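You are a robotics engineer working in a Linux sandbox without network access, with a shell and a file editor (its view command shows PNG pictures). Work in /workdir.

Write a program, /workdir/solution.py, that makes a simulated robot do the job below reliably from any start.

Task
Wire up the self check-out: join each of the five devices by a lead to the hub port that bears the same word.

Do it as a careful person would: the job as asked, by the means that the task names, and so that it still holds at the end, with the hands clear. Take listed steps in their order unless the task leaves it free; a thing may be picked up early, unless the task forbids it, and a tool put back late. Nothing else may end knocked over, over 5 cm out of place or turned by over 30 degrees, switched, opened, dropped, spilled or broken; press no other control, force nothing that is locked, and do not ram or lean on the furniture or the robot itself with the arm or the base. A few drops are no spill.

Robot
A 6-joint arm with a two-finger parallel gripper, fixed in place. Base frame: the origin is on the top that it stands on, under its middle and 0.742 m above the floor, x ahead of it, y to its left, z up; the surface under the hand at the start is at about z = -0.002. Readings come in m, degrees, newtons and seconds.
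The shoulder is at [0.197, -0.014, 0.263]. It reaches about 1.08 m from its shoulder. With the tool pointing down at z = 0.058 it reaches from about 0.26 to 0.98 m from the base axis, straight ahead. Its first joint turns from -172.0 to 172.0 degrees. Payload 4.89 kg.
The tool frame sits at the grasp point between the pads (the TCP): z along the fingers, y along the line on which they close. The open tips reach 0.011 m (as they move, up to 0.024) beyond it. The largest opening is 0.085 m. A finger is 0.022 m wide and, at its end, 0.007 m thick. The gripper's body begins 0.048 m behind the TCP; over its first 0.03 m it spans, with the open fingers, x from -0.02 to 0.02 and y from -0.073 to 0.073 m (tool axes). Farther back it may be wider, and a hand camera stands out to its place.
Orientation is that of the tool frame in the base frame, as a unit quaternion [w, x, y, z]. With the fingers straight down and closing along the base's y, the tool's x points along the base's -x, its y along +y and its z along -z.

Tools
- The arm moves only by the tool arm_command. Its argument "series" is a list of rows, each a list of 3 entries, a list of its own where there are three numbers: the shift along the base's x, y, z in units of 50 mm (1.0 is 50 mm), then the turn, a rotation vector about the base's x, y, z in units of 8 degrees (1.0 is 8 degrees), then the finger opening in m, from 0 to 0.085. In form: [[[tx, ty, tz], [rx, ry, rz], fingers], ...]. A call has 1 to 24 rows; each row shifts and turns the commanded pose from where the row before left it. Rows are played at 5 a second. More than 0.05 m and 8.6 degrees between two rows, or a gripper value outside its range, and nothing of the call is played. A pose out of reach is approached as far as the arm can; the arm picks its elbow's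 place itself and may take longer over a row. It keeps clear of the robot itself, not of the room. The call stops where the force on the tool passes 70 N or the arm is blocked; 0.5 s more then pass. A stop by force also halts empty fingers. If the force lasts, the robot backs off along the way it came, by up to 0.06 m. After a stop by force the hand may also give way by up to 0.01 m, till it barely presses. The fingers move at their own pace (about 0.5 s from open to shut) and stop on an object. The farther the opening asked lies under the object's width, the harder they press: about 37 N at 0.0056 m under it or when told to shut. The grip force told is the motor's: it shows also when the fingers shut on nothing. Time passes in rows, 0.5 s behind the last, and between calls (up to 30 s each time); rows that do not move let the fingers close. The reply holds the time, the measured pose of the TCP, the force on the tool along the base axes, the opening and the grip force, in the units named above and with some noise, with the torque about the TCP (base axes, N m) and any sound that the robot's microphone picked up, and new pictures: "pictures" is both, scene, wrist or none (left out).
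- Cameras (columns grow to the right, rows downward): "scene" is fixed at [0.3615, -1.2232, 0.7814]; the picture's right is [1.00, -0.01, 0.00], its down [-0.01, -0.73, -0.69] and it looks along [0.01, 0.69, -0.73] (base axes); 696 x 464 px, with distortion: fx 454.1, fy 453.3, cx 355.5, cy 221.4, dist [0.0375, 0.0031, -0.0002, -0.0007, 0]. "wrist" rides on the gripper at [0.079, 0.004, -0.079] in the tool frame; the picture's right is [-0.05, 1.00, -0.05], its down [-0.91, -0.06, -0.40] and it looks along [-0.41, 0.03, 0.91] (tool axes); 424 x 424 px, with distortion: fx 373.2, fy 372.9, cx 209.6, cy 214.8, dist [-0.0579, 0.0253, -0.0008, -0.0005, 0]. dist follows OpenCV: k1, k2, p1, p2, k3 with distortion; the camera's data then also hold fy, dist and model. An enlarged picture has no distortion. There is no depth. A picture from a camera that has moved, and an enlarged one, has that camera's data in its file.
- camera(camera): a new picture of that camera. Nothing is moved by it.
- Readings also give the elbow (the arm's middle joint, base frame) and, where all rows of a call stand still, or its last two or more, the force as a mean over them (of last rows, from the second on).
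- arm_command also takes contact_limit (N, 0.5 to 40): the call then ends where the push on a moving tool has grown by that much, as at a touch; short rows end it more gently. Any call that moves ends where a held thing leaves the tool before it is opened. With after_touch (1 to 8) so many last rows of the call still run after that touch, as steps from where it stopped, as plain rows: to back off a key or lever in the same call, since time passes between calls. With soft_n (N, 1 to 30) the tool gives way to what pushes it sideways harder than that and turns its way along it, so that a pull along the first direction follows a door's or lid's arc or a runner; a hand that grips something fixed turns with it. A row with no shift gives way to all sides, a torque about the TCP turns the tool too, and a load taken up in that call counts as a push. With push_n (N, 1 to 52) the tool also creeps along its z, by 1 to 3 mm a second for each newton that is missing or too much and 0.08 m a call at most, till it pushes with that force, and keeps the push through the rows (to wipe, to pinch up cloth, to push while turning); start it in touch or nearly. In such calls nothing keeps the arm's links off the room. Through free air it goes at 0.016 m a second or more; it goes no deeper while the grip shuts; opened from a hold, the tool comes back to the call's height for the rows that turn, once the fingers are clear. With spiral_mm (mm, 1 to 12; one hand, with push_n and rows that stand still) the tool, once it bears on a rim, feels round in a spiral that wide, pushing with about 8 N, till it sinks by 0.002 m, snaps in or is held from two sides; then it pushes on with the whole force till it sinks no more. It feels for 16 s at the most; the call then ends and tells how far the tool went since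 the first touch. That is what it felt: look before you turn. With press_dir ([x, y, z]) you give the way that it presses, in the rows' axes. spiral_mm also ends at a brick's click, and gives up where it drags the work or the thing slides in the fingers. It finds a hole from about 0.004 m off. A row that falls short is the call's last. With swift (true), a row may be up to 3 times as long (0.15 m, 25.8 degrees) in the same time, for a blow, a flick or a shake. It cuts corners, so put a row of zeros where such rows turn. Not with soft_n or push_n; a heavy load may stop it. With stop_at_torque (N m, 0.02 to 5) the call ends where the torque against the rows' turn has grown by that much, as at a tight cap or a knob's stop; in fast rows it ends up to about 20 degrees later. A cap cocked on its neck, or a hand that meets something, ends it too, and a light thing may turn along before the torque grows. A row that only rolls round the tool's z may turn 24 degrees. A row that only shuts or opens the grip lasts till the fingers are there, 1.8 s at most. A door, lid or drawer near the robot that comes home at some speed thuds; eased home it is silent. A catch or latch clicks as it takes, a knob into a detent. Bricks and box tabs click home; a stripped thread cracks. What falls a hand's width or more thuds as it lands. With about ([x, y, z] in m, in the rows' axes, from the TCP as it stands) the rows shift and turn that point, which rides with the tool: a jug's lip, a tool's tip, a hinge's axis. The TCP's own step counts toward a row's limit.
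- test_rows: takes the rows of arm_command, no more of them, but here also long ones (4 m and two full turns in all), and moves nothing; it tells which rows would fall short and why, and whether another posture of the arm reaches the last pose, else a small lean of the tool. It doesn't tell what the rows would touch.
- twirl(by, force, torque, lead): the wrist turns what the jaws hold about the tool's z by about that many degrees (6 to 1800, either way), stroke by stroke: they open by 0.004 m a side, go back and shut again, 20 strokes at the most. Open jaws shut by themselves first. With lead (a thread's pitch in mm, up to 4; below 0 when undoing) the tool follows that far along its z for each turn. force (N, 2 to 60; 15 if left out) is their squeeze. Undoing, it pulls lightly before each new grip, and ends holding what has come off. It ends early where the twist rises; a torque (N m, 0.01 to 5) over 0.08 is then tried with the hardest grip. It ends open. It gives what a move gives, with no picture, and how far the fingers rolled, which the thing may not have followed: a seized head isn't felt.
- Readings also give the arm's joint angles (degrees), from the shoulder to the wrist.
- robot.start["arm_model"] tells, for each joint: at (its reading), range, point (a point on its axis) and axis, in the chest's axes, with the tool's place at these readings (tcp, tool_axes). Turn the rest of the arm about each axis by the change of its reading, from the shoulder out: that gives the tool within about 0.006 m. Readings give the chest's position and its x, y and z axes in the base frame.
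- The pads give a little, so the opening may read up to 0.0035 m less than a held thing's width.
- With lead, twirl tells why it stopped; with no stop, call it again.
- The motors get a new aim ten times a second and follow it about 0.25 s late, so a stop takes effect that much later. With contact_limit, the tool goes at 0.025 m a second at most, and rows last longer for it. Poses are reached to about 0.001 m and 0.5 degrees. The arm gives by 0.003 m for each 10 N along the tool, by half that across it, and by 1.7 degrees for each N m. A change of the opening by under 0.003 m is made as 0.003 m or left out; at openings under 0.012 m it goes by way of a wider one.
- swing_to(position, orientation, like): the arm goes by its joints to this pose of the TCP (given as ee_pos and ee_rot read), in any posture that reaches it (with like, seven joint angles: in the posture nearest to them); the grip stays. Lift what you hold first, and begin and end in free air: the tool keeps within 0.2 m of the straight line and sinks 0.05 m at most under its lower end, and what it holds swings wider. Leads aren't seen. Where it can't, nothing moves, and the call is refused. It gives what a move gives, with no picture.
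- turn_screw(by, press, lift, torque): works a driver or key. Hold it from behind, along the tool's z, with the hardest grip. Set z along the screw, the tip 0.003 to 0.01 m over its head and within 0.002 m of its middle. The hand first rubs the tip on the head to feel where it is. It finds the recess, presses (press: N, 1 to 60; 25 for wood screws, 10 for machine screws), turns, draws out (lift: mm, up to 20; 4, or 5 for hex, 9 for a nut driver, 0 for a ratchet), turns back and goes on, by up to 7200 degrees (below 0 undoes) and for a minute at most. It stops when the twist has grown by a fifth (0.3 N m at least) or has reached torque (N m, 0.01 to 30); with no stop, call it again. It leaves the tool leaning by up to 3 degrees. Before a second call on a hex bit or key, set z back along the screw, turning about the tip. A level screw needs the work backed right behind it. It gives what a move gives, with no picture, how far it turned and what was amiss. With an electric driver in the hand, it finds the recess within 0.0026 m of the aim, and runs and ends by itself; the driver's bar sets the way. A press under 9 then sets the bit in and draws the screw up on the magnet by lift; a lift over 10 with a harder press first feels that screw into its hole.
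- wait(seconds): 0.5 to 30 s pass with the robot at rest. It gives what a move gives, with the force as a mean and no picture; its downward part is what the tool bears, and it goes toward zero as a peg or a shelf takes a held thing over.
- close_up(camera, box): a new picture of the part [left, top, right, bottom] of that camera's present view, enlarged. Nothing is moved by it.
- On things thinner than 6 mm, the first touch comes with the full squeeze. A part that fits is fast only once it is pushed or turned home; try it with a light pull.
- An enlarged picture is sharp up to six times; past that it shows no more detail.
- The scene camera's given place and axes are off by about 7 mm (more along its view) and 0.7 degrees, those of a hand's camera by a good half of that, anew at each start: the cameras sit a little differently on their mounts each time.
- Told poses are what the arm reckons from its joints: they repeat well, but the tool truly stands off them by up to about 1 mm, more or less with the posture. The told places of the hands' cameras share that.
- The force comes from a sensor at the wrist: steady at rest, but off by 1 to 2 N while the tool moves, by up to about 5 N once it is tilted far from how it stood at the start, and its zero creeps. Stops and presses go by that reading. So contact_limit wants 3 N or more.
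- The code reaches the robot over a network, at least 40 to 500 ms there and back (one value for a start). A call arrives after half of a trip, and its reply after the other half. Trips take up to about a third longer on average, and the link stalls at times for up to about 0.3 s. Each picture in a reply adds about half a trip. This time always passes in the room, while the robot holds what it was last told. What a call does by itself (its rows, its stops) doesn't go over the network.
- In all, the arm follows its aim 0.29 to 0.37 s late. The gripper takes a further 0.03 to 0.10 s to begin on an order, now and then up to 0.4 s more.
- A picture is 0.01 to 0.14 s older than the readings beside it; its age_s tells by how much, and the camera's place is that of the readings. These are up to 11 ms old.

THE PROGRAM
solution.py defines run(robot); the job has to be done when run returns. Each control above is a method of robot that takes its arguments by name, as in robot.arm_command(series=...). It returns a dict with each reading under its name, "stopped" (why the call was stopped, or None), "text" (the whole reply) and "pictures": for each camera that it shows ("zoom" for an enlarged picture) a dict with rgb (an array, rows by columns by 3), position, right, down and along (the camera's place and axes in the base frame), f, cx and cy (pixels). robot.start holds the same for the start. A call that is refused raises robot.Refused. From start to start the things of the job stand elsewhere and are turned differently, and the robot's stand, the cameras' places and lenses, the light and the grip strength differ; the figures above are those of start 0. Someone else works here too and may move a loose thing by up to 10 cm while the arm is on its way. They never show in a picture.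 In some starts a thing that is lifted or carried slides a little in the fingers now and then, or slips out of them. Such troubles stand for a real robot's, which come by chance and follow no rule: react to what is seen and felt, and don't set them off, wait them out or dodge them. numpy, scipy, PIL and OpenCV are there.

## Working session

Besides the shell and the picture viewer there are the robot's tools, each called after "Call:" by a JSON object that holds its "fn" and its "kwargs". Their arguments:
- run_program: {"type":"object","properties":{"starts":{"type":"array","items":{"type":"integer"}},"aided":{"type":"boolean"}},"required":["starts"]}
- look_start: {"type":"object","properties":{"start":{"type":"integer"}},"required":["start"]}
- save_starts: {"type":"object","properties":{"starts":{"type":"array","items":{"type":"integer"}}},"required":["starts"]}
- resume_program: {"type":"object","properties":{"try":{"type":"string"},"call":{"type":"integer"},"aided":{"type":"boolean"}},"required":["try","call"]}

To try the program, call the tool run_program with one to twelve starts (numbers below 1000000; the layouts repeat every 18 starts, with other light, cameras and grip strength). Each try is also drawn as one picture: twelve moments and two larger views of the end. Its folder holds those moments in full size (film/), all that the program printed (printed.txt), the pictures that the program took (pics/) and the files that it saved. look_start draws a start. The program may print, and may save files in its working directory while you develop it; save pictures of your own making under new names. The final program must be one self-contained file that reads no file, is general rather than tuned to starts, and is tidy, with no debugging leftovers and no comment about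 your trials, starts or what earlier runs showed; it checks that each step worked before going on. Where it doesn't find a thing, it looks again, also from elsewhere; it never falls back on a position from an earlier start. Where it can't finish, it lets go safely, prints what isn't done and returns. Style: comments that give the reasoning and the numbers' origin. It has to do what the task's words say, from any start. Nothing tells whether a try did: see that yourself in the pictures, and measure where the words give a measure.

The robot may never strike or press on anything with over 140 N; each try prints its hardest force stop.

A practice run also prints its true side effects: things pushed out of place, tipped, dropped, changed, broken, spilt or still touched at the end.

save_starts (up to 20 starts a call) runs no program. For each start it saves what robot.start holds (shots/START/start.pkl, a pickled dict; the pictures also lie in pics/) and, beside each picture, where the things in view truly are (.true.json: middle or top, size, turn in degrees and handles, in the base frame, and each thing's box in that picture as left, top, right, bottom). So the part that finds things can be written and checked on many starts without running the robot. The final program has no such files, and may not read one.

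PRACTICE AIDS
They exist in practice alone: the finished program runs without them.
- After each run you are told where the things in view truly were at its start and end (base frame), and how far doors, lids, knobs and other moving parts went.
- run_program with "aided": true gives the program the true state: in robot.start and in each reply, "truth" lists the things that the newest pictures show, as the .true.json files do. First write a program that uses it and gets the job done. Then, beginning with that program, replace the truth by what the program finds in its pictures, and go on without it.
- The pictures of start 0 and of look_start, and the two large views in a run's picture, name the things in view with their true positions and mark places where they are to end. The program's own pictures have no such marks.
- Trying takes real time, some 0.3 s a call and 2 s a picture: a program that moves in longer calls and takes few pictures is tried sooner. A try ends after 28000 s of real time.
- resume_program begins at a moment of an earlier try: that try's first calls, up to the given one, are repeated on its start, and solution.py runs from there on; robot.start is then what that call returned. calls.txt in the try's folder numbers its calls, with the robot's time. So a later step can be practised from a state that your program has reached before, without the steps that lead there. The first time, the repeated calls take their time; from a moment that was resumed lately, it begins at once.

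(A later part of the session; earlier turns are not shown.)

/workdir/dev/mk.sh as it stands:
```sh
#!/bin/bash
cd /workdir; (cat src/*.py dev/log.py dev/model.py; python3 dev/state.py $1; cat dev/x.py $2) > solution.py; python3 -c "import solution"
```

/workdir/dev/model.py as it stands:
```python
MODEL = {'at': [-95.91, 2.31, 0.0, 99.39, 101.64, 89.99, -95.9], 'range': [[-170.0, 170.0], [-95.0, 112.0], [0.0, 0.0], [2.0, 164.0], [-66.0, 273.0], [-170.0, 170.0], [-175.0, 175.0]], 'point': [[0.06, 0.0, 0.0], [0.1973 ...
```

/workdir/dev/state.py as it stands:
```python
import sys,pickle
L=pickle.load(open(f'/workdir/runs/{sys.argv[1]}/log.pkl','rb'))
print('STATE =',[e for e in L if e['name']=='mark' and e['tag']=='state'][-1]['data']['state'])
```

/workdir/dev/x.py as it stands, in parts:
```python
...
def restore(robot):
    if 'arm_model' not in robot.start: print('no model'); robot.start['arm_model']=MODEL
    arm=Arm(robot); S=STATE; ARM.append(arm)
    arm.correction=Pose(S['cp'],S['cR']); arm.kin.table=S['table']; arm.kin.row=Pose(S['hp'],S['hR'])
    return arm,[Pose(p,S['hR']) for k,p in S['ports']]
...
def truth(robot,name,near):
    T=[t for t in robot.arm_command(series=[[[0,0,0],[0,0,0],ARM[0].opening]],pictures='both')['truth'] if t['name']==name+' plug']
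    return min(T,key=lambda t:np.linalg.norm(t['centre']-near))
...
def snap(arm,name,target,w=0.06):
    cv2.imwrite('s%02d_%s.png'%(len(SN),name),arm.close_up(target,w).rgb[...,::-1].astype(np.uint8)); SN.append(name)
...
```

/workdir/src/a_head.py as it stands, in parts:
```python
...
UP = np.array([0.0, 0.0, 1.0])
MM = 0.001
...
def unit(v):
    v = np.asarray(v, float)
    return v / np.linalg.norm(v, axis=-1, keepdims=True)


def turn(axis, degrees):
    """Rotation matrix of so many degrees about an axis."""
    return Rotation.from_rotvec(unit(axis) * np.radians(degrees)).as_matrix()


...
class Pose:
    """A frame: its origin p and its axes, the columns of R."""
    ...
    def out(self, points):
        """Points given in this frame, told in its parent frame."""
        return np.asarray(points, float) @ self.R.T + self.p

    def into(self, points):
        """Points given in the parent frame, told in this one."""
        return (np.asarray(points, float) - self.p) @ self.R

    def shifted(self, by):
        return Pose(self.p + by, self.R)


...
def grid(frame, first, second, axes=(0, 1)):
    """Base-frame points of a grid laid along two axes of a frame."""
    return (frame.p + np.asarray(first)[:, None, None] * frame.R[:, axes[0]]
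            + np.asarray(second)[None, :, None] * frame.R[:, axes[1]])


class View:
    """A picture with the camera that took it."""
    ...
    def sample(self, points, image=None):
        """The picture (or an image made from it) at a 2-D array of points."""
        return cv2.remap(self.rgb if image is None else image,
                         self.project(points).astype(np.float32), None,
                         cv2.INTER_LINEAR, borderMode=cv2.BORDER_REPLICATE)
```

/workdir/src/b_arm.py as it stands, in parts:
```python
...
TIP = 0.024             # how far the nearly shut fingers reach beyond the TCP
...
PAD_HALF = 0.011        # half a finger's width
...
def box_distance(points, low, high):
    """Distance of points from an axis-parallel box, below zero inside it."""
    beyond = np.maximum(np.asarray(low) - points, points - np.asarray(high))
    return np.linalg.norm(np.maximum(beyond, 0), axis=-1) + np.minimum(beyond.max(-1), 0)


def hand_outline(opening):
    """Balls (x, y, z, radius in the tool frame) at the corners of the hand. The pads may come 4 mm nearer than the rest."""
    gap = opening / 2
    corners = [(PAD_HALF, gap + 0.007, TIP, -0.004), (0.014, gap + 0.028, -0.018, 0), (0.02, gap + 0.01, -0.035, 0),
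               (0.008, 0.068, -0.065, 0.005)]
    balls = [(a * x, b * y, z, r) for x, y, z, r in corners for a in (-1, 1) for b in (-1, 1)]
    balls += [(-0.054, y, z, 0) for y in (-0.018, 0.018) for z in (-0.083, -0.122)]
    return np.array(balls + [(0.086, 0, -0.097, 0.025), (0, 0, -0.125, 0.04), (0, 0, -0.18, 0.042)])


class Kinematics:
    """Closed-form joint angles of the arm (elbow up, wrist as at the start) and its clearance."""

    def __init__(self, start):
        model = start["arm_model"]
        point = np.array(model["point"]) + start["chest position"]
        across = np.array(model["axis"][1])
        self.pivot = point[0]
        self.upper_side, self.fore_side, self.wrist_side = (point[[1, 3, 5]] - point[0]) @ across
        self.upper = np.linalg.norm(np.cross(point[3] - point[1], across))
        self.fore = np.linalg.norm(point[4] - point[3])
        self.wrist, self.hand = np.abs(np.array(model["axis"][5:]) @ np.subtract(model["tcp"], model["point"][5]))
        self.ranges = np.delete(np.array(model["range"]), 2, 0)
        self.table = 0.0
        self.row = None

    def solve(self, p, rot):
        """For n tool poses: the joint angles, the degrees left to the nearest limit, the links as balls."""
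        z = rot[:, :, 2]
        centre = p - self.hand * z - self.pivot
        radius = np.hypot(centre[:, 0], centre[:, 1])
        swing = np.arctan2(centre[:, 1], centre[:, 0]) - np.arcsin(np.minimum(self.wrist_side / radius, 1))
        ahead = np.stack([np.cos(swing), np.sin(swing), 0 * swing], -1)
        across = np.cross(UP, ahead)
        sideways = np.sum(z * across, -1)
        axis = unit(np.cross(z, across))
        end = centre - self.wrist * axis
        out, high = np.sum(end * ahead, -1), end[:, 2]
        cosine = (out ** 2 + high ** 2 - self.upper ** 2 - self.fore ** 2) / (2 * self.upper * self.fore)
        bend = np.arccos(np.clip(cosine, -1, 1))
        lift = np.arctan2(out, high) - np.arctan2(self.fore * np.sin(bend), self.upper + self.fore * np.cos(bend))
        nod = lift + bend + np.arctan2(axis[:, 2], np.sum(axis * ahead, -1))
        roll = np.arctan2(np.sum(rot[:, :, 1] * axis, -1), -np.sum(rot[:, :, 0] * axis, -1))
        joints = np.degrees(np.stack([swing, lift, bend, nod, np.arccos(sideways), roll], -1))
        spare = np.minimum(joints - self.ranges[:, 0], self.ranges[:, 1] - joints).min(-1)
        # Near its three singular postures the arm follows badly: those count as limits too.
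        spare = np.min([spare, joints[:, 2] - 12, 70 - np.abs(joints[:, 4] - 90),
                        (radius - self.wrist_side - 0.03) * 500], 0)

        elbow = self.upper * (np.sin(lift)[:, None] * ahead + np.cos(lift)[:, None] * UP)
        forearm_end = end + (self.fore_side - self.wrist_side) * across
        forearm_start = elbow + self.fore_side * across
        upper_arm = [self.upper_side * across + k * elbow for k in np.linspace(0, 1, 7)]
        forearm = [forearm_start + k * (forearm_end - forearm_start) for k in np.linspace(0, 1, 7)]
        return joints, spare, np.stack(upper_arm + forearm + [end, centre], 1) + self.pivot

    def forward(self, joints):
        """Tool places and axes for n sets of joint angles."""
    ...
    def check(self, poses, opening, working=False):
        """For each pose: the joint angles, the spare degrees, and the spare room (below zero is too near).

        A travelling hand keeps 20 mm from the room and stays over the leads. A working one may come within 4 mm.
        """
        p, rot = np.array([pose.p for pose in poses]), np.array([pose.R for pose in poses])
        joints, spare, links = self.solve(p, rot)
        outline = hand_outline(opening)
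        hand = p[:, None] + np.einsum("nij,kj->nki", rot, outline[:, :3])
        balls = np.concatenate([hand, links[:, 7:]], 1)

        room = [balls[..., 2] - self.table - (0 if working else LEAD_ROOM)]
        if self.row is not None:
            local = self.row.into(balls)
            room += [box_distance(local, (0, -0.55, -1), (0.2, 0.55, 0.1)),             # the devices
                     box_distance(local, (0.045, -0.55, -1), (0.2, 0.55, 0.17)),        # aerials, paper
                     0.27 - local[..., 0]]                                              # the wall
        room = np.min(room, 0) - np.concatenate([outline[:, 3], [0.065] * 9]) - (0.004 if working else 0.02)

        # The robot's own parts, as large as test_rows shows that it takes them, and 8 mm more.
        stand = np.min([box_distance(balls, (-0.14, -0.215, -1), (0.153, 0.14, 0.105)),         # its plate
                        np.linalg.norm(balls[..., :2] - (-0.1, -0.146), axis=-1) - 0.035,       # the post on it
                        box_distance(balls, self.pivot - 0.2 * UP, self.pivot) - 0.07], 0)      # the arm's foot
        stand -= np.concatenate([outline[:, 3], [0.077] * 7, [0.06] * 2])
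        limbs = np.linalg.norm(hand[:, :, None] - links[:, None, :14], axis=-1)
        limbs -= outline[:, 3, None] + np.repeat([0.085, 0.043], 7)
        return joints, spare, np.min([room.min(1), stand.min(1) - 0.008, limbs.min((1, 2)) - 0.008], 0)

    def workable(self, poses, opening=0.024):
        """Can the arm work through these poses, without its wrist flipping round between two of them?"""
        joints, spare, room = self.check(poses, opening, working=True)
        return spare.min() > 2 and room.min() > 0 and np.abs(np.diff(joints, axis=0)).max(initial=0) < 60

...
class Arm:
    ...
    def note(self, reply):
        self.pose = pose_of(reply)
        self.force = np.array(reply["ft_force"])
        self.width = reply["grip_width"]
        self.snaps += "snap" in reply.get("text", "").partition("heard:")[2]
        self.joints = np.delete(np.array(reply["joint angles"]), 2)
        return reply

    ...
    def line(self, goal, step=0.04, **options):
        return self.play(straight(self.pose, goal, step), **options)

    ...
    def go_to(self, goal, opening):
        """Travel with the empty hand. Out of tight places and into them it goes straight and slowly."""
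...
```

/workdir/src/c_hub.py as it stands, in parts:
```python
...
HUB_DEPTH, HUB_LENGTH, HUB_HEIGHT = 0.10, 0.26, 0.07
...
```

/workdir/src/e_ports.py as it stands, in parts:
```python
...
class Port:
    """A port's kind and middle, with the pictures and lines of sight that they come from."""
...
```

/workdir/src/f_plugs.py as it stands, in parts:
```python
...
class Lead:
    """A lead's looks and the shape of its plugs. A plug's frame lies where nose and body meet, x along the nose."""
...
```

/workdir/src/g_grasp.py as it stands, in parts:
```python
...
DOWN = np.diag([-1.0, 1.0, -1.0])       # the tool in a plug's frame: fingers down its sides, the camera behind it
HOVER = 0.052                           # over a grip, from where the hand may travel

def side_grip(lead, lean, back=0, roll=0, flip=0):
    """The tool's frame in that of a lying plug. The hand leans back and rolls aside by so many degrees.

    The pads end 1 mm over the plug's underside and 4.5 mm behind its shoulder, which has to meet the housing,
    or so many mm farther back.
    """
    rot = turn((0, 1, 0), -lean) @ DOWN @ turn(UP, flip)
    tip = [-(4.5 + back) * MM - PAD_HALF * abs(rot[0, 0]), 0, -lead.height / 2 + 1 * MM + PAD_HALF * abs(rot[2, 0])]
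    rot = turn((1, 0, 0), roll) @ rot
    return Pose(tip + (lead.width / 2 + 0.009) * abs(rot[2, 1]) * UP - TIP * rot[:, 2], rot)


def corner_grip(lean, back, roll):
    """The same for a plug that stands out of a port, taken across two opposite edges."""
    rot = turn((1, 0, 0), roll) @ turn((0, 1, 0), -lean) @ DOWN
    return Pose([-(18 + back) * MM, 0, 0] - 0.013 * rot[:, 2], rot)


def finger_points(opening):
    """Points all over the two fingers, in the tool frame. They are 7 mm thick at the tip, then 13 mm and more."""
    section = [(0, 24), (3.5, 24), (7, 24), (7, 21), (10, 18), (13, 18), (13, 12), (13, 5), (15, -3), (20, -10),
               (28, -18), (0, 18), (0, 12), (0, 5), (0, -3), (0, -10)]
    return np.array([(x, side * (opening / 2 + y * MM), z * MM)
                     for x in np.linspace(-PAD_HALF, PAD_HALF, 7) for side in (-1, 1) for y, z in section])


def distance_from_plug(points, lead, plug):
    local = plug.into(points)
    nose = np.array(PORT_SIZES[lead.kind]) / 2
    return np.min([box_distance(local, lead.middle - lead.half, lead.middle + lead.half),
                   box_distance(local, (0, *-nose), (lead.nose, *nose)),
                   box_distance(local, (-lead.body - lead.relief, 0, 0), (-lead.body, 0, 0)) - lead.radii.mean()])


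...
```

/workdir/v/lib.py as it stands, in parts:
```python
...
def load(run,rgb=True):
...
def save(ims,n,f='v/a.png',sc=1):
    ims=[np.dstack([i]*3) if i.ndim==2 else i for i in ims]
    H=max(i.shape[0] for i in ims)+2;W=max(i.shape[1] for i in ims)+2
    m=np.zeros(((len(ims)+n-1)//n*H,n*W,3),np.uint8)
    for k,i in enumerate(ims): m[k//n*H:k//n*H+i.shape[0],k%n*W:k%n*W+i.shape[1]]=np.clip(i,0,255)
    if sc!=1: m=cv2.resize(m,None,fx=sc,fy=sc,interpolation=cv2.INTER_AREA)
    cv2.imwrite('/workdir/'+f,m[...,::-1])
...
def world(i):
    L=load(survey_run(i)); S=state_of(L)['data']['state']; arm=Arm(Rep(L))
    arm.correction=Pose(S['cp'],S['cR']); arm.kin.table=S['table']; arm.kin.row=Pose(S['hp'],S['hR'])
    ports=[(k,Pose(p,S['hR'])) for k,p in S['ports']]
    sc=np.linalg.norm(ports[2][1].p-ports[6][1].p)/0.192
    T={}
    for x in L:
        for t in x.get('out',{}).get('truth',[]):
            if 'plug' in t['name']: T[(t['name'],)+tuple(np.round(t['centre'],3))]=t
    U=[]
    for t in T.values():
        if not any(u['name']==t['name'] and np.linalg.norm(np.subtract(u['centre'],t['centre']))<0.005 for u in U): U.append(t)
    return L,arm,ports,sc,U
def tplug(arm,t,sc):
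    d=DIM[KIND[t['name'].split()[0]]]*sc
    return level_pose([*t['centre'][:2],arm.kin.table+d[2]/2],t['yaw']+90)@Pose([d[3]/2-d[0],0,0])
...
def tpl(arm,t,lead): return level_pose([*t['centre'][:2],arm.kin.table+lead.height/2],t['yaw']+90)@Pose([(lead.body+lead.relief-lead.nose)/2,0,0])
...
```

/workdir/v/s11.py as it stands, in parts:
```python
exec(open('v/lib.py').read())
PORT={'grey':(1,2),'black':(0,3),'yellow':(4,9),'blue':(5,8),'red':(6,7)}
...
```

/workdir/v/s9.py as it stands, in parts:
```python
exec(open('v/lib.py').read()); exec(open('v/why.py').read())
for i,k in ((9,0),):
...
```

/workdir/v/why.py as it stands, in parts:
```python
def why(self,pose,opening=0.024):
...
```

View /workdir/v/a.png

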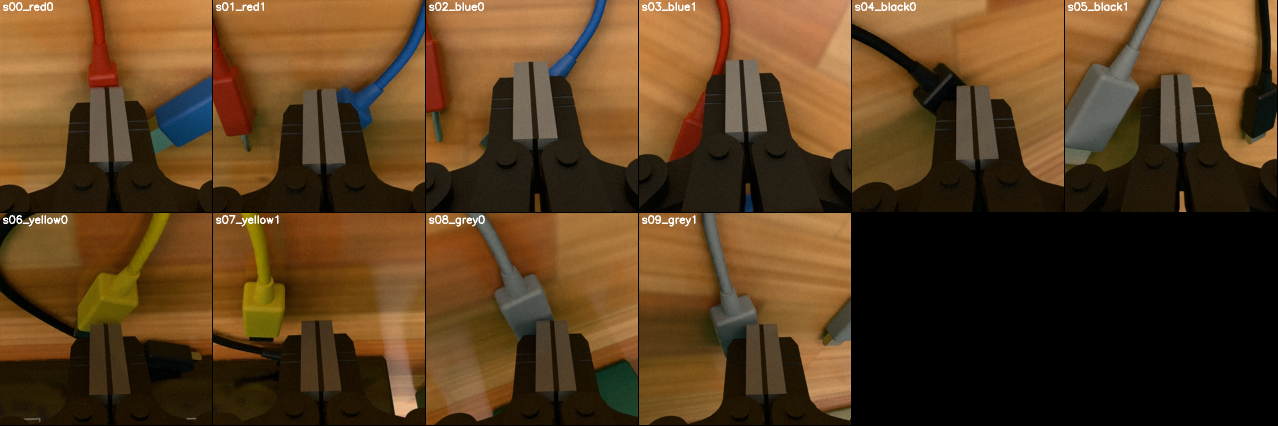

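```bash
cd /workdir; export OMP_NUM_THREADS=1; python3 - <<'E'
s=open('src/g_grasp.py').read()
a=s.index('def side_grip'); b=s.index('def corner_grip')
s=s[:a]+'''def side_grip(lead, lean, back=0, roll=0, skew=0):
    """The tool's frame in that of a lying plug. The hand leans back, rolls aside and is turned by so many degrees.

    The pads end 1 mm over the plug's underside and 4.5 mm behind its shoulder, which has to meet the housing,
    or so many mm farther back.
    """
    rot = turn(UP, skew) @ turn((1, 0, 0), roll) @ turn((0, 1, 0), -lean) @ DOWN
    low = PAD_HALF * abs(rot[2, 0]) + (lead.width / 2 + 0.009) * abs(rot[2, 1])
    tip = [-(4.5 + back) * MM - PAD_HALF * abs(rot[0, 0]), 0, 1 * MM - lead.height / 2 + low]
    return Pose(tip - TIP * rot[:, 2], rot)


'''+s[b:]
open('src/g_grasp.py','w').write(s)
E
cat > v/s12.py <<'E'
exec(open('v/lib.py').read()); exec(open('v/why.py').read())
PORT={'grey':(1,2),'black':(0,3),'yellow':(4,9),'blue':(5,8),'red':(6,7)}
for i,n,k in ((4,'blue',8),(9,'black',0),(10,'black',3),(13,'red',6)):
    L,arm,ports,sc,T=world(i); row=arm.kin.row; kin=arm.kin
    PL=[(Lead(t['name'].split()[0],sc),t) for t in T]; PL=[(l,tpl(arm,t,l)) for l,t in PL]
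    lead,P=sorted([x for x in PL if x[0].name==n],key=lambda x:-row.into(x[1].p)[1])[PORT[n].index(k)]
    def ok(G):
        H=P@G; pts=H.out(finger_points(lead.width+0.003))
        return min([distance_from_plug(pts,l,Q) for l,Q in PL if Q is not P])>0 and kin.workable([H,H.shifted(HOVER*UP)],lead.width+0.003)
    for back in (0,13,26,36,46):
        A=sorted(itertools.product(range(-40,50,10),(back,),(0,-8,8,-15,15,-20,20) if back<20 else (0,),[s+f for s in ((0,-20,20) if back<20 else (0,-20,20,-40,40,-55,55)) for f in (0,180)]),key=lambda a:abs(a[0])/40+abs(a[2])/8+abs((a[3]+90)%180-90)/20)
        print(i,back,list(itertools.islice((a for a in A if ok(side_grip(lead,*a))),5)))
E
time python3 v/s12.py
```

```text
4 0 [(-20, 0, 20, 180), (20, 0, -20, 0), (-20, 0, 15, 160), (20, 0, -15, -20), (-10, 0, 20, 160)]
4 13 [(0, 13, -20, 0), (0, 13, 20, 180), (-10, 13, 20, 180), (10, 13, -20, 0), (-20, 13, 20, 180)]
4 26 [(-30, 26, 0, 160), (30, 26, 0, -20), (10, 26, 0, -40), (-20, 26, 0, 140), (20, 26, 0, -40)]
4 36 [(-30, 36, 0, 160), (30, 36, 0, -20), (10, 36, 0, -40), (-20, 36, 0, 140), (20, 36, 0, -40)]
4 46 [(-20, 46, 0, 160), (20, 46, 0, -20), (-30, 46, 0, 160), (30, 46, 0, -20), (-10, 46, 0, 140)]
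9 0 []
9 13 []
9 26 []
9 36 []
9 46 []
10 0 []
10 13 [(-40, 13, 8, 160), (40, 13, -8, -20), (-30, 13, 15, 160), (30, 13, -15, -20), (-40, 13, 15, 160)]
10 26 [(40, 26, 0, -20), (-20, 26, 0, 140), (20, 26, 0, -40), (-30, 26, 0, 140), (30, 26, 0, -40)]
10 36 [(40, 36, 0, -20), (-20, 36, 0, 140), (20, 36, 0, -40), (-30, 36, 0, 140), (30, 36, 0, -40)]
10 46 [(10, 46, 0, -40), (-20, 46, 0, 140), (20, 46, 0, -40), (-30, 46, 0, 140), (0, 46, 0, -55)]
13 0 [(0, 0, -20, 180), (0, 0, 20, 0), (-10, 0, -20, 180), (-10, 0, 20, 0), (10, 0, -20, 180)]
13 13 [(0, 13, -20, 180), (0, 13, 20, 0), (-10, 13, -20, 180), (-10, 13, 20, 0), (10, 13, -20, 180)]
13 26 [(-20, 26, 0, 220), (20, 26, 0, 40), (-30, 26, 0, 220), (30, 26, 0, 40), (-40, 26, 0, 220)]
13 36 [(-20, 36, 0, 220), (20, 36, 0, 40), (-30, 36, 0, 220), (30, 36, 0, 40), (-40, 36, 0, 220)]
13 46 [(-40, 46, 0, 200), (40, 46, 0, 20), (-20, 46, 0, 220), (20, 46, 0, 40), (-30, 46, 0, 220)]
real	0m4.464s
user	0m4.393s
sys	0m0.043s
```

```bash
cd /workdir; export OMP_NUM_THREADS=1; cat > v/s13.py <<'E'
exec(open('v/lib.py').read()); exec(open('v/why.py').read())
PORT={'grey':(1,2),'black':(0,3),'yellow':(4,9),'blue':(5,8),'red':(6,7)}
for i,n,k in ((9,'black',0),):
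    L,arm,ports,sc,T=world(i); row=arm.kin.row; kin=arm.kin
    PL=[(Lead(t['name'].split()[0],sc),t) for t in T]; PL=[(l,tpl(arm,t,l)) for l,t in PL]
    lead,P=sorted([x for x in PL if x[0].name==n],key=lambda x:-row.into(x[1].p)[1])[PORT[n].index(k)]
    for a in ((0,0,0,0),(-10,0,0,0),(-20,0,0,0),(0,0,15,0),(-10,0,15,0),(-10,13,15,0),(-10,13,15,20),(-10,0,20,0),(-10,0,25,0),(-20,26,0,0),(-20,26,0,30),(-30,26,0,0),(-20,26,0,-40),(-30,26,0,-55),(-40,36,0,-55),(-30,26,0,125)):
        H=P@side_grip(lead,*a); print(a,why(kin,H,0.02),'||',why(kin,H.shifted(HOVER*UP),0.02))
E
time python3 v/s13.py
```

```text
(0, 0, 0, 0) spare -7 [-61.  33. 171. 204.  90. -27.] dev/knuck -16 foot/fore6 -82 || spare -5 [-61.  -7. 169. 162.  90. -27.] foot/fore6 -67
(-10, 0, 0, 0) spare 2 [-55.  18. 162. 171.  94. -21.] dev/knuck -20 foot/fore6 -25 || dev/fing -5 foot/fore6 -11
(-20, 0, 0, 0) dev/knuck -23 aer/box -14 || dev/fing -11 aer/box -3
(0, 0, 15, 0) spare -7 [-79.  22. 171. 182.  80. -46.] plate/cam -10 foot/fore6 -83 || spare -3 [-79. -16. 167. 141.  80. -46.] foot/fore6 -59
(-10, 0, 15, 0) spare 2 [-70.  14. 162. 159.  84. -39.] dev/knuck -1 foot/fore6 -24 || foot/fore6 -7
(-10, 13, 15, 0) spare -0 [-72.  14. 164. 161.  85. -41.] foot/fore6 -39 || foot/fore6 -19
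(-10, 13, 15, 20) dev/box -9 foot/fore6 -15 || 
(-10, 0, 20, 0) foot/fore6 -18 || foot/fore6 -1
(-10, 0, 25, 0) plate/cam -1 foot/fore6 -10 || 
(-20, 26, 0, 0) dev/knuck -20 || 
(-20, 26, 0, 30) dev/box -17 aer/flange -3 foot/fore6 -1 || 
(-30, 26, 0, 0) dev/box -32 aer/flange -22 || aer/box -9
(-20, 26, 0, -40) dev/knuck -23 foot/fore6 -23 || foot/fore6 -6 upper/cam -0
(-30, 26, 0, -55) dev/knuck -22 || 
(-40, 36, 0, -55) dev/knuck -14 || 
(-30, 26, 0, 125) spare -7 [ -26.   87.  171.  273.  116. -121.] dev/knuck -22 foot/fore6 -114 upper/flange -36 || spare -13 [ -26.   64.  177.  255.  116. -121.] foot/fore6 -114 upper/flange -30
real	0m0.526s
user	0m0.478s
sys	0m0.048s
```

```bash
cd /workdir; export OMP_NUM_THREADS=1; cat > v/t8.py <<'E'
exec(open('v/lib.py').read())
ims=[]
for i in (9,63,10,4):
    L,arm,ports,sc,T=world(i%18); row=arm.kin.row
    s=pickle.load(open(f'shots/{i}/start.pkl','rb')); v=View(s['pictures']['scene'])
    im=v.sample(grid(row,np.arange(0.2,-0.02,-0.001),np.arange(0.6,-0.6,-0.001),(2,1))).astype(np.uint8).copy()
    for k,p in ports:
        q=row.into(p.p); cv2.circle(im,(int((0.6-q[1])*1000),int((0.2-q[2])*1000)),2,(255,0,255),-1)
    for z in (0,0.07,0.1): im[int((0.2-z)*1000),::6]=(255,0,0)
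    print(i,sc,[round(row.into(p.p)[1],3) for k,p in ports])
    ims.append(im)
save(ims,1)
E
python3 v/t8.py
```

```text
9 0.9900579633295713 [np.float64(0.354), np.float64(0.214), np.float64(0.094), np.float64(0.047), np.float64(-0.001), np.float64(-0.048), np.float64(-0.096), np.float64(-0.199), np.float64(-0.303), np.float64(-0.421)]
63 0.9900579633295713 [np.float64(0.354), np.float64(0.214), np.float64(0.094), np.float64(0.047), np.float64(-0.001), np.float64(-0.048), np.float64(-0.096), np.float64(-0.199), np.float64(-0.303), np.float64(-0.421)]
10 0.9735934685593329 [np.float64(0.355), np.float64(0.215), np.float64(0.093), np.float64(0.047), np.float64(-0.0), np.float64(-0.047), np.float64(-0.094), np.float64(-0.198), np.float64(-0.302), np.float64(-0.42)]
4 0.9705653427132036 [np.float64(0.355), np.float64(0.215), np.float64(0.093), np.float64(0.046), np.float64(-0.0), np.float64(-0.047), np.float64(-0.093), np.float64(-0.198), np.float64(-0.302), np.float64(-0.42)]
```

View /workdir/v/a.png

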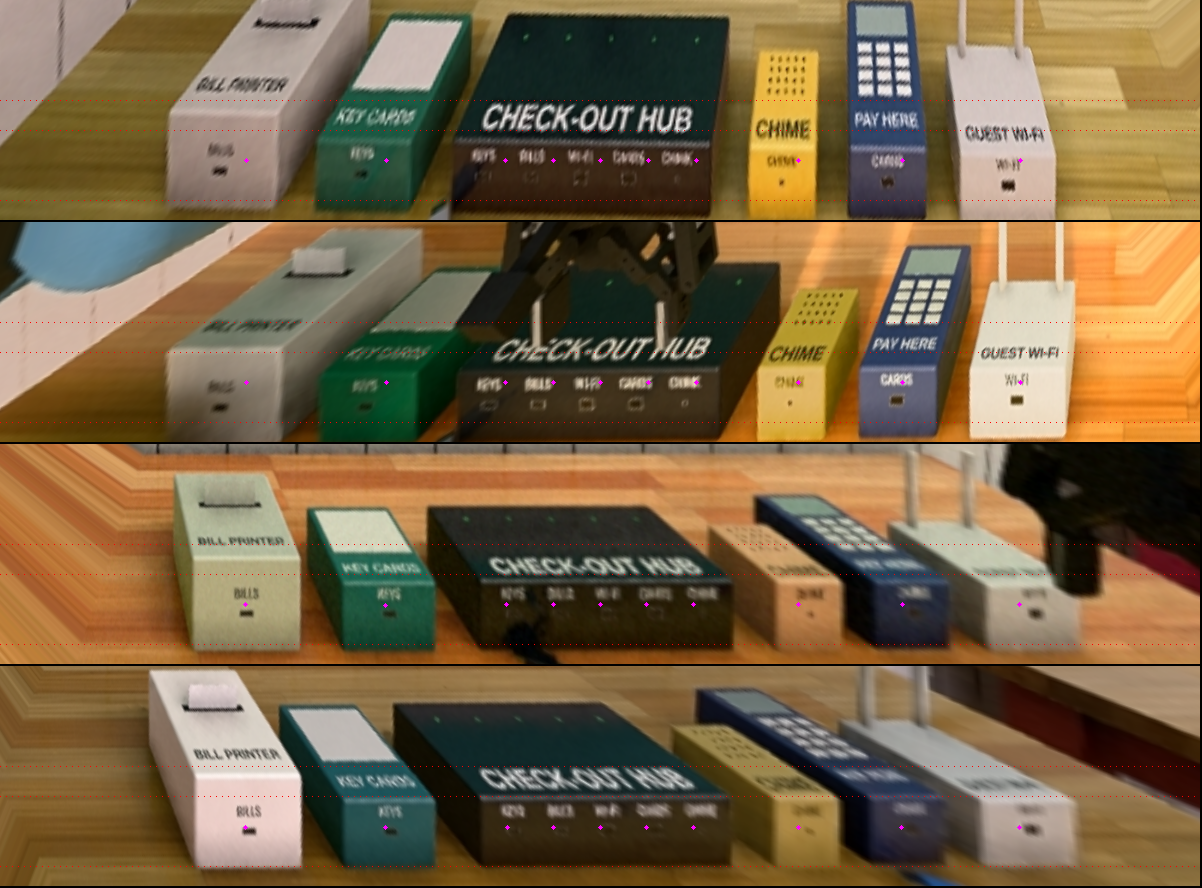

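```bash
cd /workdir; export OMP_NUM_THREADS=1; python3 - <<'E'
s=open('src/b_arm.py').read()
s=s.replace('''            room += [box_distance(local, (0, -0.55, -1), (0.2, 0.55, 0.1)),             # the devices
                     box_distance(local, (0.045, -0.55, -1), (0.2, 0.55, 0.17)),        # aerials, paper
                     0.27 - local[..., 0]]                                              # the wall
''','''            room += [box_distance(local, *box) for box in self.housings] + [0.27 - local[..., 0]]     # and the wall
''')
s=s.replace('''        self.row = None

    def solve''','''        self.row = None         # frame at the foot of the housings' fronts: x into them, y along them to the left
        self.housings = device_boxes(-0.55, 0.55)

    def solve''')
s=s.replace('''def hand_outline(opening):''','''def device_boxes(right, left):
    """Boxes that hold any of the devices: one for the housing, one for aerials or paper farther back."""
    return [((0, right, -1), (0.2, left, 0.1)), ((0.045, right + 0.015, -1), (0.2, left - 0.015, 0.17))]


def hand_outline(opening):''')
open('src/b_arm.py','w').write(s)
s=open('src/e_ports.py').read()
s+='''

def housings(pairs, row):
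    """Boxes round the hub and round each device, from the places of their ports. No device is over 0.11 m wide."""
    on_hub, on_devices = row.into([[port.p for port in pair] for pair in pairs])[..., 1].T
    hub = ((0, on_hub.min() - 0.04, -1), (0.2, on_hub.max() + 0.04, 1.06 * HUB_HEIGHT))
    return [hub] + [box for y in on_devices for box in device_boxes(y - 0.055, y + 0.055)]
'''
open('src/e_ports.py','w').write(s)
s=open('v/lib.py').read()
s=s.replace("    T={}\n    for x in L:","    PP=[Port(k,p.p) for k,p in ports]; arm.kin.housings=housings([(PP[a],PP[b]) for a,b in ((2,1),(3,0),(4,9),(5,8),(6,7))],arm.kin.row)\n    T={}\n    for x in L:")
open('v/lib.py','w').write(s)
E
sed -i 's/range(-40,50,10)/range(-40,50,5)/' v/s12.py; python3 v/s12.py;  python3 v/s13.py | head -8
```

```text
4 0 [(-15, 0, 20, 180), (15, 0, -20, 0), (-20, 0, 20, 180), (20, 0, -20, 0), (-15, 0, 15, 160)]
4 13 [(0, 13, -20, 0), (0, 13, 20, 180), (-25, 13, 8, 160), (-5, 13, 20, 180), (5, 13, -20, 0)]
4 26 [(-30, 26, 0, 160), (30, 26, 0, -20), (10, 26, 0, -40), (-15, 26, 0, 140), (15, 26, 0, -40)]
4 36 [(-25, 36, 0, 160), (25, 36, 0, -20), (-30, 36, 0, 160), (30, 36, 0, -20), (5, 36, 0, -40)]
4 46 [(-20, 46, 0, 160), (20, 46, 0, -20), (-25, 46, 0, 160), (25, 46, 0, -20), (-30, 46, 0, 160)]
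9 0 []
9 13 []
9 26 []
9 36 []
9 46 []
10 0 []
10 13 [(45, 13, 0, -20), (35, 13, -8, -20), (-40, 13, 8, 160), (40, 13, -8, -20), (45, 13, -8, -20)]
10 26 [(35, 26, 0, -20), (40, 26, 0, -20), (45, 26, 0, -20), (-15, 26, 0, 140), (15, 26, 0, -40)]
10 36 [(25, 36, 0, -20), (30, 36, 0, -20), (35, 36, 0, -20), (40, 36, 0, -20), (45, 36, 0, -20)]
10 46 [(-5, 46, 0, 140), (5, 46, 0, -40), (-10, 46, 0, 140), (10, 46, 0, -40), (-15, 46, 0, 140)]
13 0 [(-35, 0, -8, 180), (0, 0, -15, 180), (0, 0, 15, 0), (35, 0, 8, 0), (-5, 0, -15, 180)]
13 13 [(-15, 13, -8, 180), (15, 13, 8, 0), (-20, 13, 0, 200), (-20, 13, -8, 180), (20, 13, 0, 20)]
13 26 [(-15, 26, 0, 200), (15, 26, 0, 20), (-20, 26, 0, 200), (20, 26, 0, 20), (-25, 26, 0, 200)]
13 36 [(-20, 36, 0, 180), (20, 36, 0, 0), (-10, 36, 0, 200), (10, 36, 0, 20), (-15, 36, 0, 200)]
13 46 [(-10, 46, 0, 180), (10, 46, 0, 0), (-15, 46, 0, 180), (15, 46, 0, 0), (-20, 46, 0, 180)]
(0, 0, 0, 0) spare -7 [-61.  33. 171. 204.  90. -27.] dev/knuck -16 foot/fore6 -82 || spare -5 [-61.  -7. 169. 162.  90. -27.] foot/fore6 -67
(-10, 0, 0, 0) spare 2 [-55.  18. 162. 171.  94. -21.] dev/knuck -20 foot/fore6 -25 || dev/fing -5 foot/fore6 -11
(-20, 0, 0, 0) dev/knuck -23 aer/box -14 || dev/fing -11 aer/box -3
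(0, 0, 15, 0) spare -7 [-79.  22. 171. 182.  80. -46.] plate/cam -10 foot/fore6 -83 || spare -3 [-79. -16. 167. 141.  80. -46.] foot/fore6 -59
(-10, 0, 15, 0) spare 2 [-70.  14. 162. 159.  84. -39.] dev/knuck -1 foot/fore6 -24 || foot/fore6 -7
(-10, 13, 15, 0) spare -0 [-72.  14. 164. 161.  85. -41.] foot/fore6 -39 || foot/fore6 -19
(-10, 13, 15, 20) dev/box -9 foot/fore6 -15 || 
(-10, 0, 20, 0) foot/fore6 -18 || foot/fore6 -1
```

```bash
cd /workdir; export OMP_NUM_THREADS=1; python3 - <<'E'
s=open('v/why.py').read()
s=s.replace("box_distance(local, (0, -0.55, -1), (0.2, 0.55, 0.1))","np.min([box_distance(local,*b) for b in self.housings if b[0][0]==0],0)").replace("box_distance(local, (0.045, -0.55, -1), (0.2, 0.55, 0.17))","np.min([box_distance(local,*b) for b in self.housings if b[0][0]>0],0)")
open('v/why.py','w').write(s)
E
sed -i 's/for a in ((0,0,0,0),/for a in ((-15,0,0,0),(-15,13,0,0),(-17,13,0,0),(-20,13,0,0),(-15,0,8,0),(-15,0,15,0),(-17,8,15,0),/' v/s13.py; python3 v/s13.py
```

```text
(-15, 0, 0, 0) dev/box -11 aer/box -5 || dev/fing -4
(-15, 13, 0, 0) dev/box -11 foot/fore6 -12 || 
(-17, 13, 0, 0) dev/box -13 foot/fore6 -1 || 
(-20, 13, 0, 0) dev/box -17 aer/box -3 || 
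(-15, 0, 8, 0) dev/box -12 || dev/fing -4
(-15, 0, 15, 0) dev/box -8 || 
(-17, 8, 15, 0) dev/box -7 || 
(-10, 0, 0, 0) spare 2 [-55.  18. 162. 171.  94. -21.] dev/box -5 foot/fore6 -25 || dev/fing -2 foot/fore6 -11
(-20, 0, 0, 0) dev/box -17 aer/box -14 || dev/fing -6 aer/box -3
(0, 0, 15, 0) spare -7 [-79.  22. 171. 182.  80. -46.] plate/cam -10 foot/fore6 -83 || spare -3 [-79. -16. 167. 141.  80. -46.] foot/fore6 -59
(-10, 0, 15, 0) spare 2 [-70.  14. 162. 159.  84. -39.] dev/box -0 foot/fore6 -24 || foot/fore6 -7
(-10, 13, 15, 0) spare -0 [-72.  14. 164. 161.  85. -41.] foot/fore6 -39 || foot/fore6 -19
(-10, 13, 15, 20) dev/box -9 foot/fore6 -15 || 
(-10, 0, 20, 0) foot/fore6 -18 || foot/fore6 -1
(-10, 0, 25, 0) plate/cam -1 foot/fore6 -10 || 
(-20, 26, 0, 0) dev/box -17 || 
(-20, 26, 0, 30) dev/box -17 aer/flange -3 foot/fore6 -1 || 
(-30, 26, 0, 0) dev/box -32 aer/flange -22 || aer/box -9
(-20, 26, 0, -40) dev/knuck -23 foot/fore6 -23 || foot/fore6 -6 upper/cam -0
(-30, 26, 0, -55) dev/knuck -22 || 
(-40, 36, 0, -55) dev/knuck -14 || 
(-30, 26, 0, 125) spare -7 [ -26.   87.  171.  273.  116. -121.] foot/fore6 -114 upper/flange -36 || spare -13 [ -26.   64.  177.  255.  116. -121.] foot/fore6 -114 upper/flange -30
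```

```bash
cd /workdir; export OMP_NUM_THREADS=1; cat > v/s12.py <<'E'
exec(open('v/lib.py').read()); exec(open('v/why.py').read())
PORT={'grey':(1,2),'black':(0,3),'yellow':(4,9),'blue':(5,8),'red':(6,7)}
rng=np.random.default_rng(0)
for i,n,k in ((9,'black',0),):
    L,arm,ports,sc,T=world(i); row=arm.kin.row; kin=arm.kin
    PL=[(Lead(t['name'].split()[0],sc),t) for t in T]; PL=[(l,tpl(arm,t,l)) for l,t in PL]
    lead,P=sorted([x for x in PL if x[0].name==n],key=lambda x:-row.into(x[1].p)[1])[PORT[n].index(k)]
    A=np.array(list(itertools.product(range(-50,20,5),(-6,0,13,26,36),(0,8,15),(-55,-40,-30,-20,-10,0,10,20,40))))
    H=[P@side_grip(lead,*a) for a in A]
    _,sp,room=kin.check(H,0.02,True); _,sp2,room2=kin.check([h.shifted(0.04*UP) for h in H],0.02,True)
    m=np.minimum(room,room2)*1000-100*(np.minimum(sp,sp2)<2)
    for k in np.argsort(-m)[:30]: print(A[k],m[k].round(1),end='; ')
E
python3 v/s12.py
```

```text
[-25  36  15 -10] -3.7; [-5 -6 15 40] -3.8; [-45  26  15 -55] -4.5; [-35  36  15 -40] -5.0; [-5  0 15 40] -5.1; [-45  36   8 -55] -5.6; [-40  26  15 -55] -6.0; [-50  26  15 -55] -6.1; [-25  36   0 -20] -6.3; [-50  36   8 -55] -6.4; [-10   0   8  40] -6.5; [-40  36   8 -55] -6.6; [-25   0  15 -30] -6.7; [-25  13  15 -30] -6.7; [-25   0  15 -40] -6.7; [-25  26  15 -20] -6.7; [-30  36  15 -30] -7.1; [-25  36  15 -20] -7.3; [-15  -6  15 -10] -7.4; [-10  -6   8  20] -7.7; [-25  -6  15 -40] -8.1; [-40  36  15 -40] -8.1; [-15   0  15   0] -8.2; [-20  36  15   0] -8.4; [-10   0  15  20] -8.5; [-10   0  15  40] -8.5; [-10  -6  15  10] -8.5; [-10  13  15  40] -8.5; [-10  -6  15  20] -8.5; [-15   0   8 -10] -8.6; 
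```

```bash
cd /workdir; export OMP_NUM_THREADS=1; python3 - <<'E'
s=open('src/b_arm.py').read()
s=s.replace('''    """Closed-form joint angles of the arm (elbow up, wrist as at the start) and its clearance."""
''','''    """Closed-form joint angles of the arm, elbow up, and its clearance.

    The wrist has two postures: it sets the hand off from the forearm's end outward (1) or inward (-1).
    """
''')
s=s.replace('''        self.table = 0.0
''','''        self.posture = 1
        self.table = 0.0
''')
s=s.replace('''        axis = unit(np.cross(z, across))
        end''','''        outward = unit(np.cross(z, across))
        axis = self.posture * outward
        end''')
s=s.replace('''        nod = lift + bend + np.arctan2(axis[:, 2], np.sum(axis * ahead, -1))
''','''        nod = lift + bend + np.arctan2(outward[:, 2], np.sum(outward * ahead, -1)) - np.pi * (self.posture < 0)
''')
s=s.replace('''nod, np.arccos(sideways), roll]''','''nod, self.posture * np.arccos(sideways), roll]''')
s=s.replace('''70 - np.abs(joints[:, 4] - 90),''','''70 - np.abs(np.abs(joints[:, 4]) - 90),''')
open('src/b_arm.py','w').write(s)
E
cat > dev/e10.py <<'E'
def go(robot):
    arm,ports=restore(robot); row=arm.kin.row; kin=arm.kin
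    H=row@Pose([-0.12,0,0.25],DOWN); arm.go_to(H,0.03)
    for post in (-1,1,-1):
        kin.posture=post; j,sp,room=kin.check([H],0.03); print(j,sp,room*1000)
        q=Rotation.from_matrix(H.R).as_quat()[[3,0,1,2]]
        try:
            o=arm.note(robot.swing_to(position=H.p.tolist(),orientation=q.tolist(),like=np.insert(j[0],2,0).tolist())); print(o['clock'],arm.joints,o['stopped'],(arm.pose.p-H.p)*1000,o['text'][-200:])
        except robot.Refused as e: print(e); return
    lead=Lead('black',0.99); t=truth(robot,'black',ports[0].p); P=tplug(arm,t,'usb'); G=side_grip(lead,0,6)
    print(kin.check([P@G,ports[0]@G],0.022,True)[2]*1000)
    arm.go_to((P@G).shifted(HOVER*UP),0.024); print(arm.joints); snap(arm,'hover',P.out(lead.middle),0.085)
    arm.line((P@G).shifted(0.02*UP)); snap(arm,'low',P.out(lead.middle),0.085)
E
dev/mk.sh 009_start9 dev/e10.py
```

```text
(no output)
```

Call:
{"fn": "resume_program", "kwargs": {"try": "009_start9", "call": 140, "aided": true}}

```text
start 9: the program ran to its end; ended at 214 s after 9 calls; force stops 0; side effects: none; picture: runs/016_start9/film.png
truly, at the start (base frame, m): grey lead middle [0.218, -0.328, -0.004]; grey plug middle [0.289, -0.348, -0.001], turned -55.0 degrees; grey plug middle [0.266, -0.254, -0.001], turned -72.0 degrees; black lead middle [0.146, -0.224, -0.004]; black plug middle [0.214, -0.425, -0.001], turned -113.0 degrees; black plug middle [0.262, -0.085, -0.001], turned -124.0 degrees; yellow lead middle [0.092, -0.71, -0.004]; yellow plug middle [0.225, -0.503, 0.0], turned -89.0 degrees; yellow plug middle [0.244, -0.966, 0.0], turned -122.0 degrees; blue lead middle [0.085, -0.693, -0.004]; blue plug middle [0.176, -0.574, 0.0], turned -83.0 degrees; blue plug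 middle [0.186, -0.731, 0.0], turned -43.0 degrees; red lead middle [0.194, -0.649, -0.004]; red plug middle [0.252, -0.598, 0.0], turned -88.0 degrees; red plug middle [0.255, -0.696, 0.0], turned -88.0 degrees
truly, at the end (base frame, m): grey lead middle [0.218, -0.328, -0.004]; grey plug middle [0.289, -0.348, -0.001], turned -55.0 degrees; grey plug middle [0.266, -0.254, -0.001], turned -72.0 degrees; black lead middle [0.146, -0.224, -0.004]; black plug middle [0.214, -0.425, -0.001], turned -113.0 degrees; black plug middle [0.262, -0.085, -0.001], turned -124.0 degrees; yellow lead middle [0.092, -0.71, -0.004]; yellow plug middle [0.225, -0.503, 0.0], turned -89.0 degrees; yellow plug middle [0.244, -0.966, 0.0], turned -122.0 degrees; blue lead middle [0.085, -0.693, -0.004]; blue plug middle [0.176, -0.574, 0.0], turned -83.0 degrees; blue plug middle [0.186, -0.731, 0.0], turned -43.0 degrees; red lead middle [0.194, -0.649, -0.004]; red plug middle [0.252, -0.598, 0.0], turned -88.0 degrees; red plug middle [0.255, -0.696, 0.0], turned -88.0 degrees
[[-90.9  29.9  81.9 -68.2 -90.   88.1]] [-2.2] [56.6]
205.7 [-90.9   5.3 115.5 120.8  90.  -91.9] None [-0.  -0.1 -0.2] : 0.1
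joint angles: [-90.9, 5.3, 0.0, 115.5, 120.8, 90.0, -91.9]
elbow: [0.0661, -0.0388, 0.6859]
chest position: [-0.0, -0.0001, 0.263]
chest axes: [[1.0, 0.0, 0.0], [0.0, 1.0, 0.0], [0.0, 0.0, 1.0]]
[[-90.9   5.3 115.5 120.7  90.  -91.9]] [48.5] [44.8]
206.8 [-90.9   5.3 115.5 120.8  90.  -91.9] None [-0.  -0.1 -0.2] : 0.0
joint angles: [-90.9, 5.3, 0.0, 115.5, 120.8, 90.0, -91.9]
elbow: [0.0661, -0.0388, 0.6859]
chest position: [-0.0, -0.0001, 0.263]
chest axes: [[1.0, 0.0, 0.0], [0.0, 1.0, 0.0], [0.0, 0.0, 1.0]]
[[-90.9  29.9  81.9 -68.2 -90.   88.1]] [-2.2] [56.6]
208.0 [-90.9   5.3 115.5 120.8  90.  -91.9] None [-0.  -0.1 -0.2] : 0.0
joint angles: [-90.9, 5.3, 0.0, 115.5, 120.8, 90.0, -91.9]
elbow: [0.0661, -0.0388, 0.6859]
chest position: [-0.0, -0.0001, 0.263]
chest axes: [[1.0, 0.0, 0.0], [0.0, 1.0, 0.0], [0.0, 0.0, 1.0]]
[-11.4  -2.7]
Traceback (most recent call last):
  File "solution.py", line 1014, in run
    try: go(robot)
         ~~^^^^^^^
  File "solution.py", line 1060, in go
    arm.go_to((P@G).shifted(HOVER*UP),0.024); print(arm.joints); snap(arm,'hover',P.out(lead.middle),0.085)
    ~~~~~~~~~^^^^^^^^^^^^^^^^^^^^^^^^^^^^^^^
  File "solution.py", line 367, in go_to
    raise Trouble("the arm fell short")
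<run_path>.Trouble: the arm fell short
```

```bash
cd /workdir; export OMP_NUM_THREADS=1; python3 - <<'E'
s=open('dev/e10.py').read()
s=s.replace("H=row@Pose([-0.12,0,0.25],DOWN); arm.go_to(H,0.03)","j=kin.check([row@Pose([-0.1,0,0.25],DOWN)],0.03)[0][0]; H=Pose(*[a[0] for a in kin.forward(np.array([[j[0],20,105,150,90,-90]]))]); print(row.into(H.p)); arm.go_to(H,0.03)")
open('dev/e10.py','w').write(s)
E
dev/mk.sh 009_start9 dev/e10.py; cat > v/s13.py <<'E'
exec(open('v/lib.py').read()); exec(open('v/why.py').read())
PORT={'grey':(1,2),'black':(0,3),'yellow':(4,9),'blue':(5,8),'red':(6,7)}
for i,n,k in ((9,'black',0),):
    L,arm,ports,sc,T=world(i); row=arm.kin.row; kin=arm.kin; kin.posture=-1
    PL=[(Lead(t['name'].split()[0],sc),t) for t in T]; PL=[(l,tpl(arm,t,l)) for l,t in PL]
    lead,P=sorted([x for x in PL if x[0].name==n],key=lambda x:-row.into(x[1].p)[1])[PORT[n].index(k)]
    for a in ((0,0,0,0),(0,6,0,0),(5,0,0,0),(5,6,0,0),(10,0,0,0),(10,6,0,0),(0,0,8,0),(0,6,8,0),(0,0,0,20),(0,26,0,0),(0,26,0,20)):
        H=P@side_grip(lead,*a); print(a,why(kin,H,0.02),'||',why(kin,H.shifted(HOVER*UP),0.02),'||',*[why(kin,ports[0][1]@Pose([x,0,0])@side_grip(lead,*a),0.02) for x in (-0.02,0)])
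E
python3 v/s13.py
```

```text
(0, 0, 0, 0)  ||  ||  dev/fing2 -9
(0, 6, 0, 0)  ||  ||  dev/fing2 -3
(5, 0, 0, 0) plate/cam -4 ||  ||  dev/fing2 -4
(5, 6, 0, 0) plate/cam -9 ||  ||  
(10, 0, 0, 0) plate/cam -12 || upper/flange -15 || plate/cam -2 
(10, 6, 0, 0) spare 2 [-72.  20. 152.   0. -84. 142.] plate/cam -17 upper/flange -8 || spare 2 [-72.   6. 151. -15. -84. 142.] upper/flange -25 || plate/cam -3 
(0, 0, 8, 0) plate/cam -3 ||  ||  dev/fing2 -9
(0, 6, 8, 0) plate/cam -7 ||  ||  dev/fing2 -3
(0, 0, 0, 20) plate/cam -5 ||  ||  dev/fing -16 aer/box -1
(0, 26, 0, 0) plate/cam -14 ||  ||  
(0, 26, 0, 20) plate/cam -21 ||  ||  
```

Call:
{"fn": "resume_program", "kwargs": {"try": "009_start9", "call": 140, "aided": true}}

```text
start 9: the program ran to its end; ended at 232 s after 11 calls; force stops 0; side effects: none; picture: runs/017_start9/film.png
truly, at the start (base frame, m): grey lead middle [0.218, -0.328, -0.004]; grey plug middle [0.289, -0.348, -0.001], turned -55.0 degrees; grey plug middle [0.266, -0.254, -0.001], turned -72.0 degrees; black lead middle [0.146, -0.224, -0.004]; black plug middle [0.214, -0.425, -0.001], turned -113.0 degrees; black plug middle [0.262, -0.085, -0.001], turned -124.0 degrees; yellow lead middle [0.092, -0.71, -0.004]; yellow plug middle [0.225, -0.503, 0.0], turned -89.0 degrees; yellow plug middle [0.244, -0.966, 0.0], turned -122.0 degrees; blue lead middle [0.085, -0.693, -0.004]; blue plug middle [0.176, -0.574, 0.0], turned -83.0 degrees; blue plug middle [0.186, -0.731, 0.0], turned -43.0 degrees; red lead middle [0.194, -0.649, -0.004]; red plug middle [0.252, -0.598, 0.0], turned -88.0 degrees; red plug middle [0.255, -0.696, 0.0], turned -88.0 degrees
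truly, at the end (base frame, m): grey lead middle [0.218, -0.328, -0.004]; grey plug middle [0.289, -0.348, -0.001], turned -55.0 degrees; grey plug middle [0.266, -0.254, -0.001], turned -72.0 degrees; black lead middle [0.146, -0.224, -0.004]; black plug middle [0.214, -0.425, -0.001], turned -113.0 degrees; black plug middle [0.262, -0.085, -0.001], turned -124.0 degrees; yellow lead middle [0.092, -0.71, -0.004]; yellow plug middle [0.225, -0.503, 0.0], turned -89.0 degrees; yellow plug middle [0.244, -0.966, 0.0], turned -122.0 degrees; blue lead middle [0.085, -0.693, -0.004]; blue plug middle [0.176, -0.574, 0.0], turned -83.0 degrees; blue plug middle [0.186, -0.731, 0.0], turned -43.0 degrees; red lead middle [0.194, -0.649, -0.004]; red plug middle [0.252, -0.598, 0.0], turned -88.0 degrees; red plug middle [0.255, -0.696, 0.0], turned -88.0 degrees
[-0.1 -0.2  0.3]
[[-88.5  38.2  62.8 -54.  -90.   90. ]] [12.] [75.7]
211.5 [-88.4  38.2  62.8 -53.9 -90.   89.9] None [ 0.1 -0.2  0.1] : 0.0
joint angles: [-88.4, 38.2, 0.0, 62.8, -53.9, -90.0, 89.9]
elbow: [0.0741, -0.2627, 0.5969]
chest position: [-0.0, -0.0001, 0.263]
chest axes: [[1.0, 0.0, 0.0], [0.0, 1.0, 0.0], [0.0, 0.0, 1.0]]
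[[-88.5  20.  105.  150.   90.  -90. ]] [59.] [50.8]
217.1 [-88.4  20.1 104.8 149.8  90.2 -89.9] None [-0.1 -0.5  0.2]  0.0
joint angles: [-88.4, 20.1, 0.0, 104.8, 149.8, 90.2, -89.9]
elbow: [0.0711, -0.1459, 0.6618]
chest position: [-0.0, -0.0001, 0.263]
chest axes: [[1.0, 0.0, 0.0], [0.0, 1.0, 0.0], [0.0, 0.0, 1.0]]
[[-88.5  38.2  62.8 -54.  -90.   90. ]] [12.] [75.7]
222.9 [-88.6  38.1  62.9 -53.9 -89.8  90.1] None [-0.5  0.2  0.5] rce: 0.1
joint angles: [-88.6, 38.1, 0.0, 62.9, -53.9, -89.8, 90.1]
elbow: [0.074, -0.262, 0.597]
chest position: [-0.0, -0.0001, 0.263]
chest axes: [[1.0, 0.0, 0.0], [0.0, 1.0, 0.0], [0.0, 0.0, 1.0]]
[-11.4  -2.7]
[-61.1  15.4 141.5 -23.2 -90.2 152.8]
```

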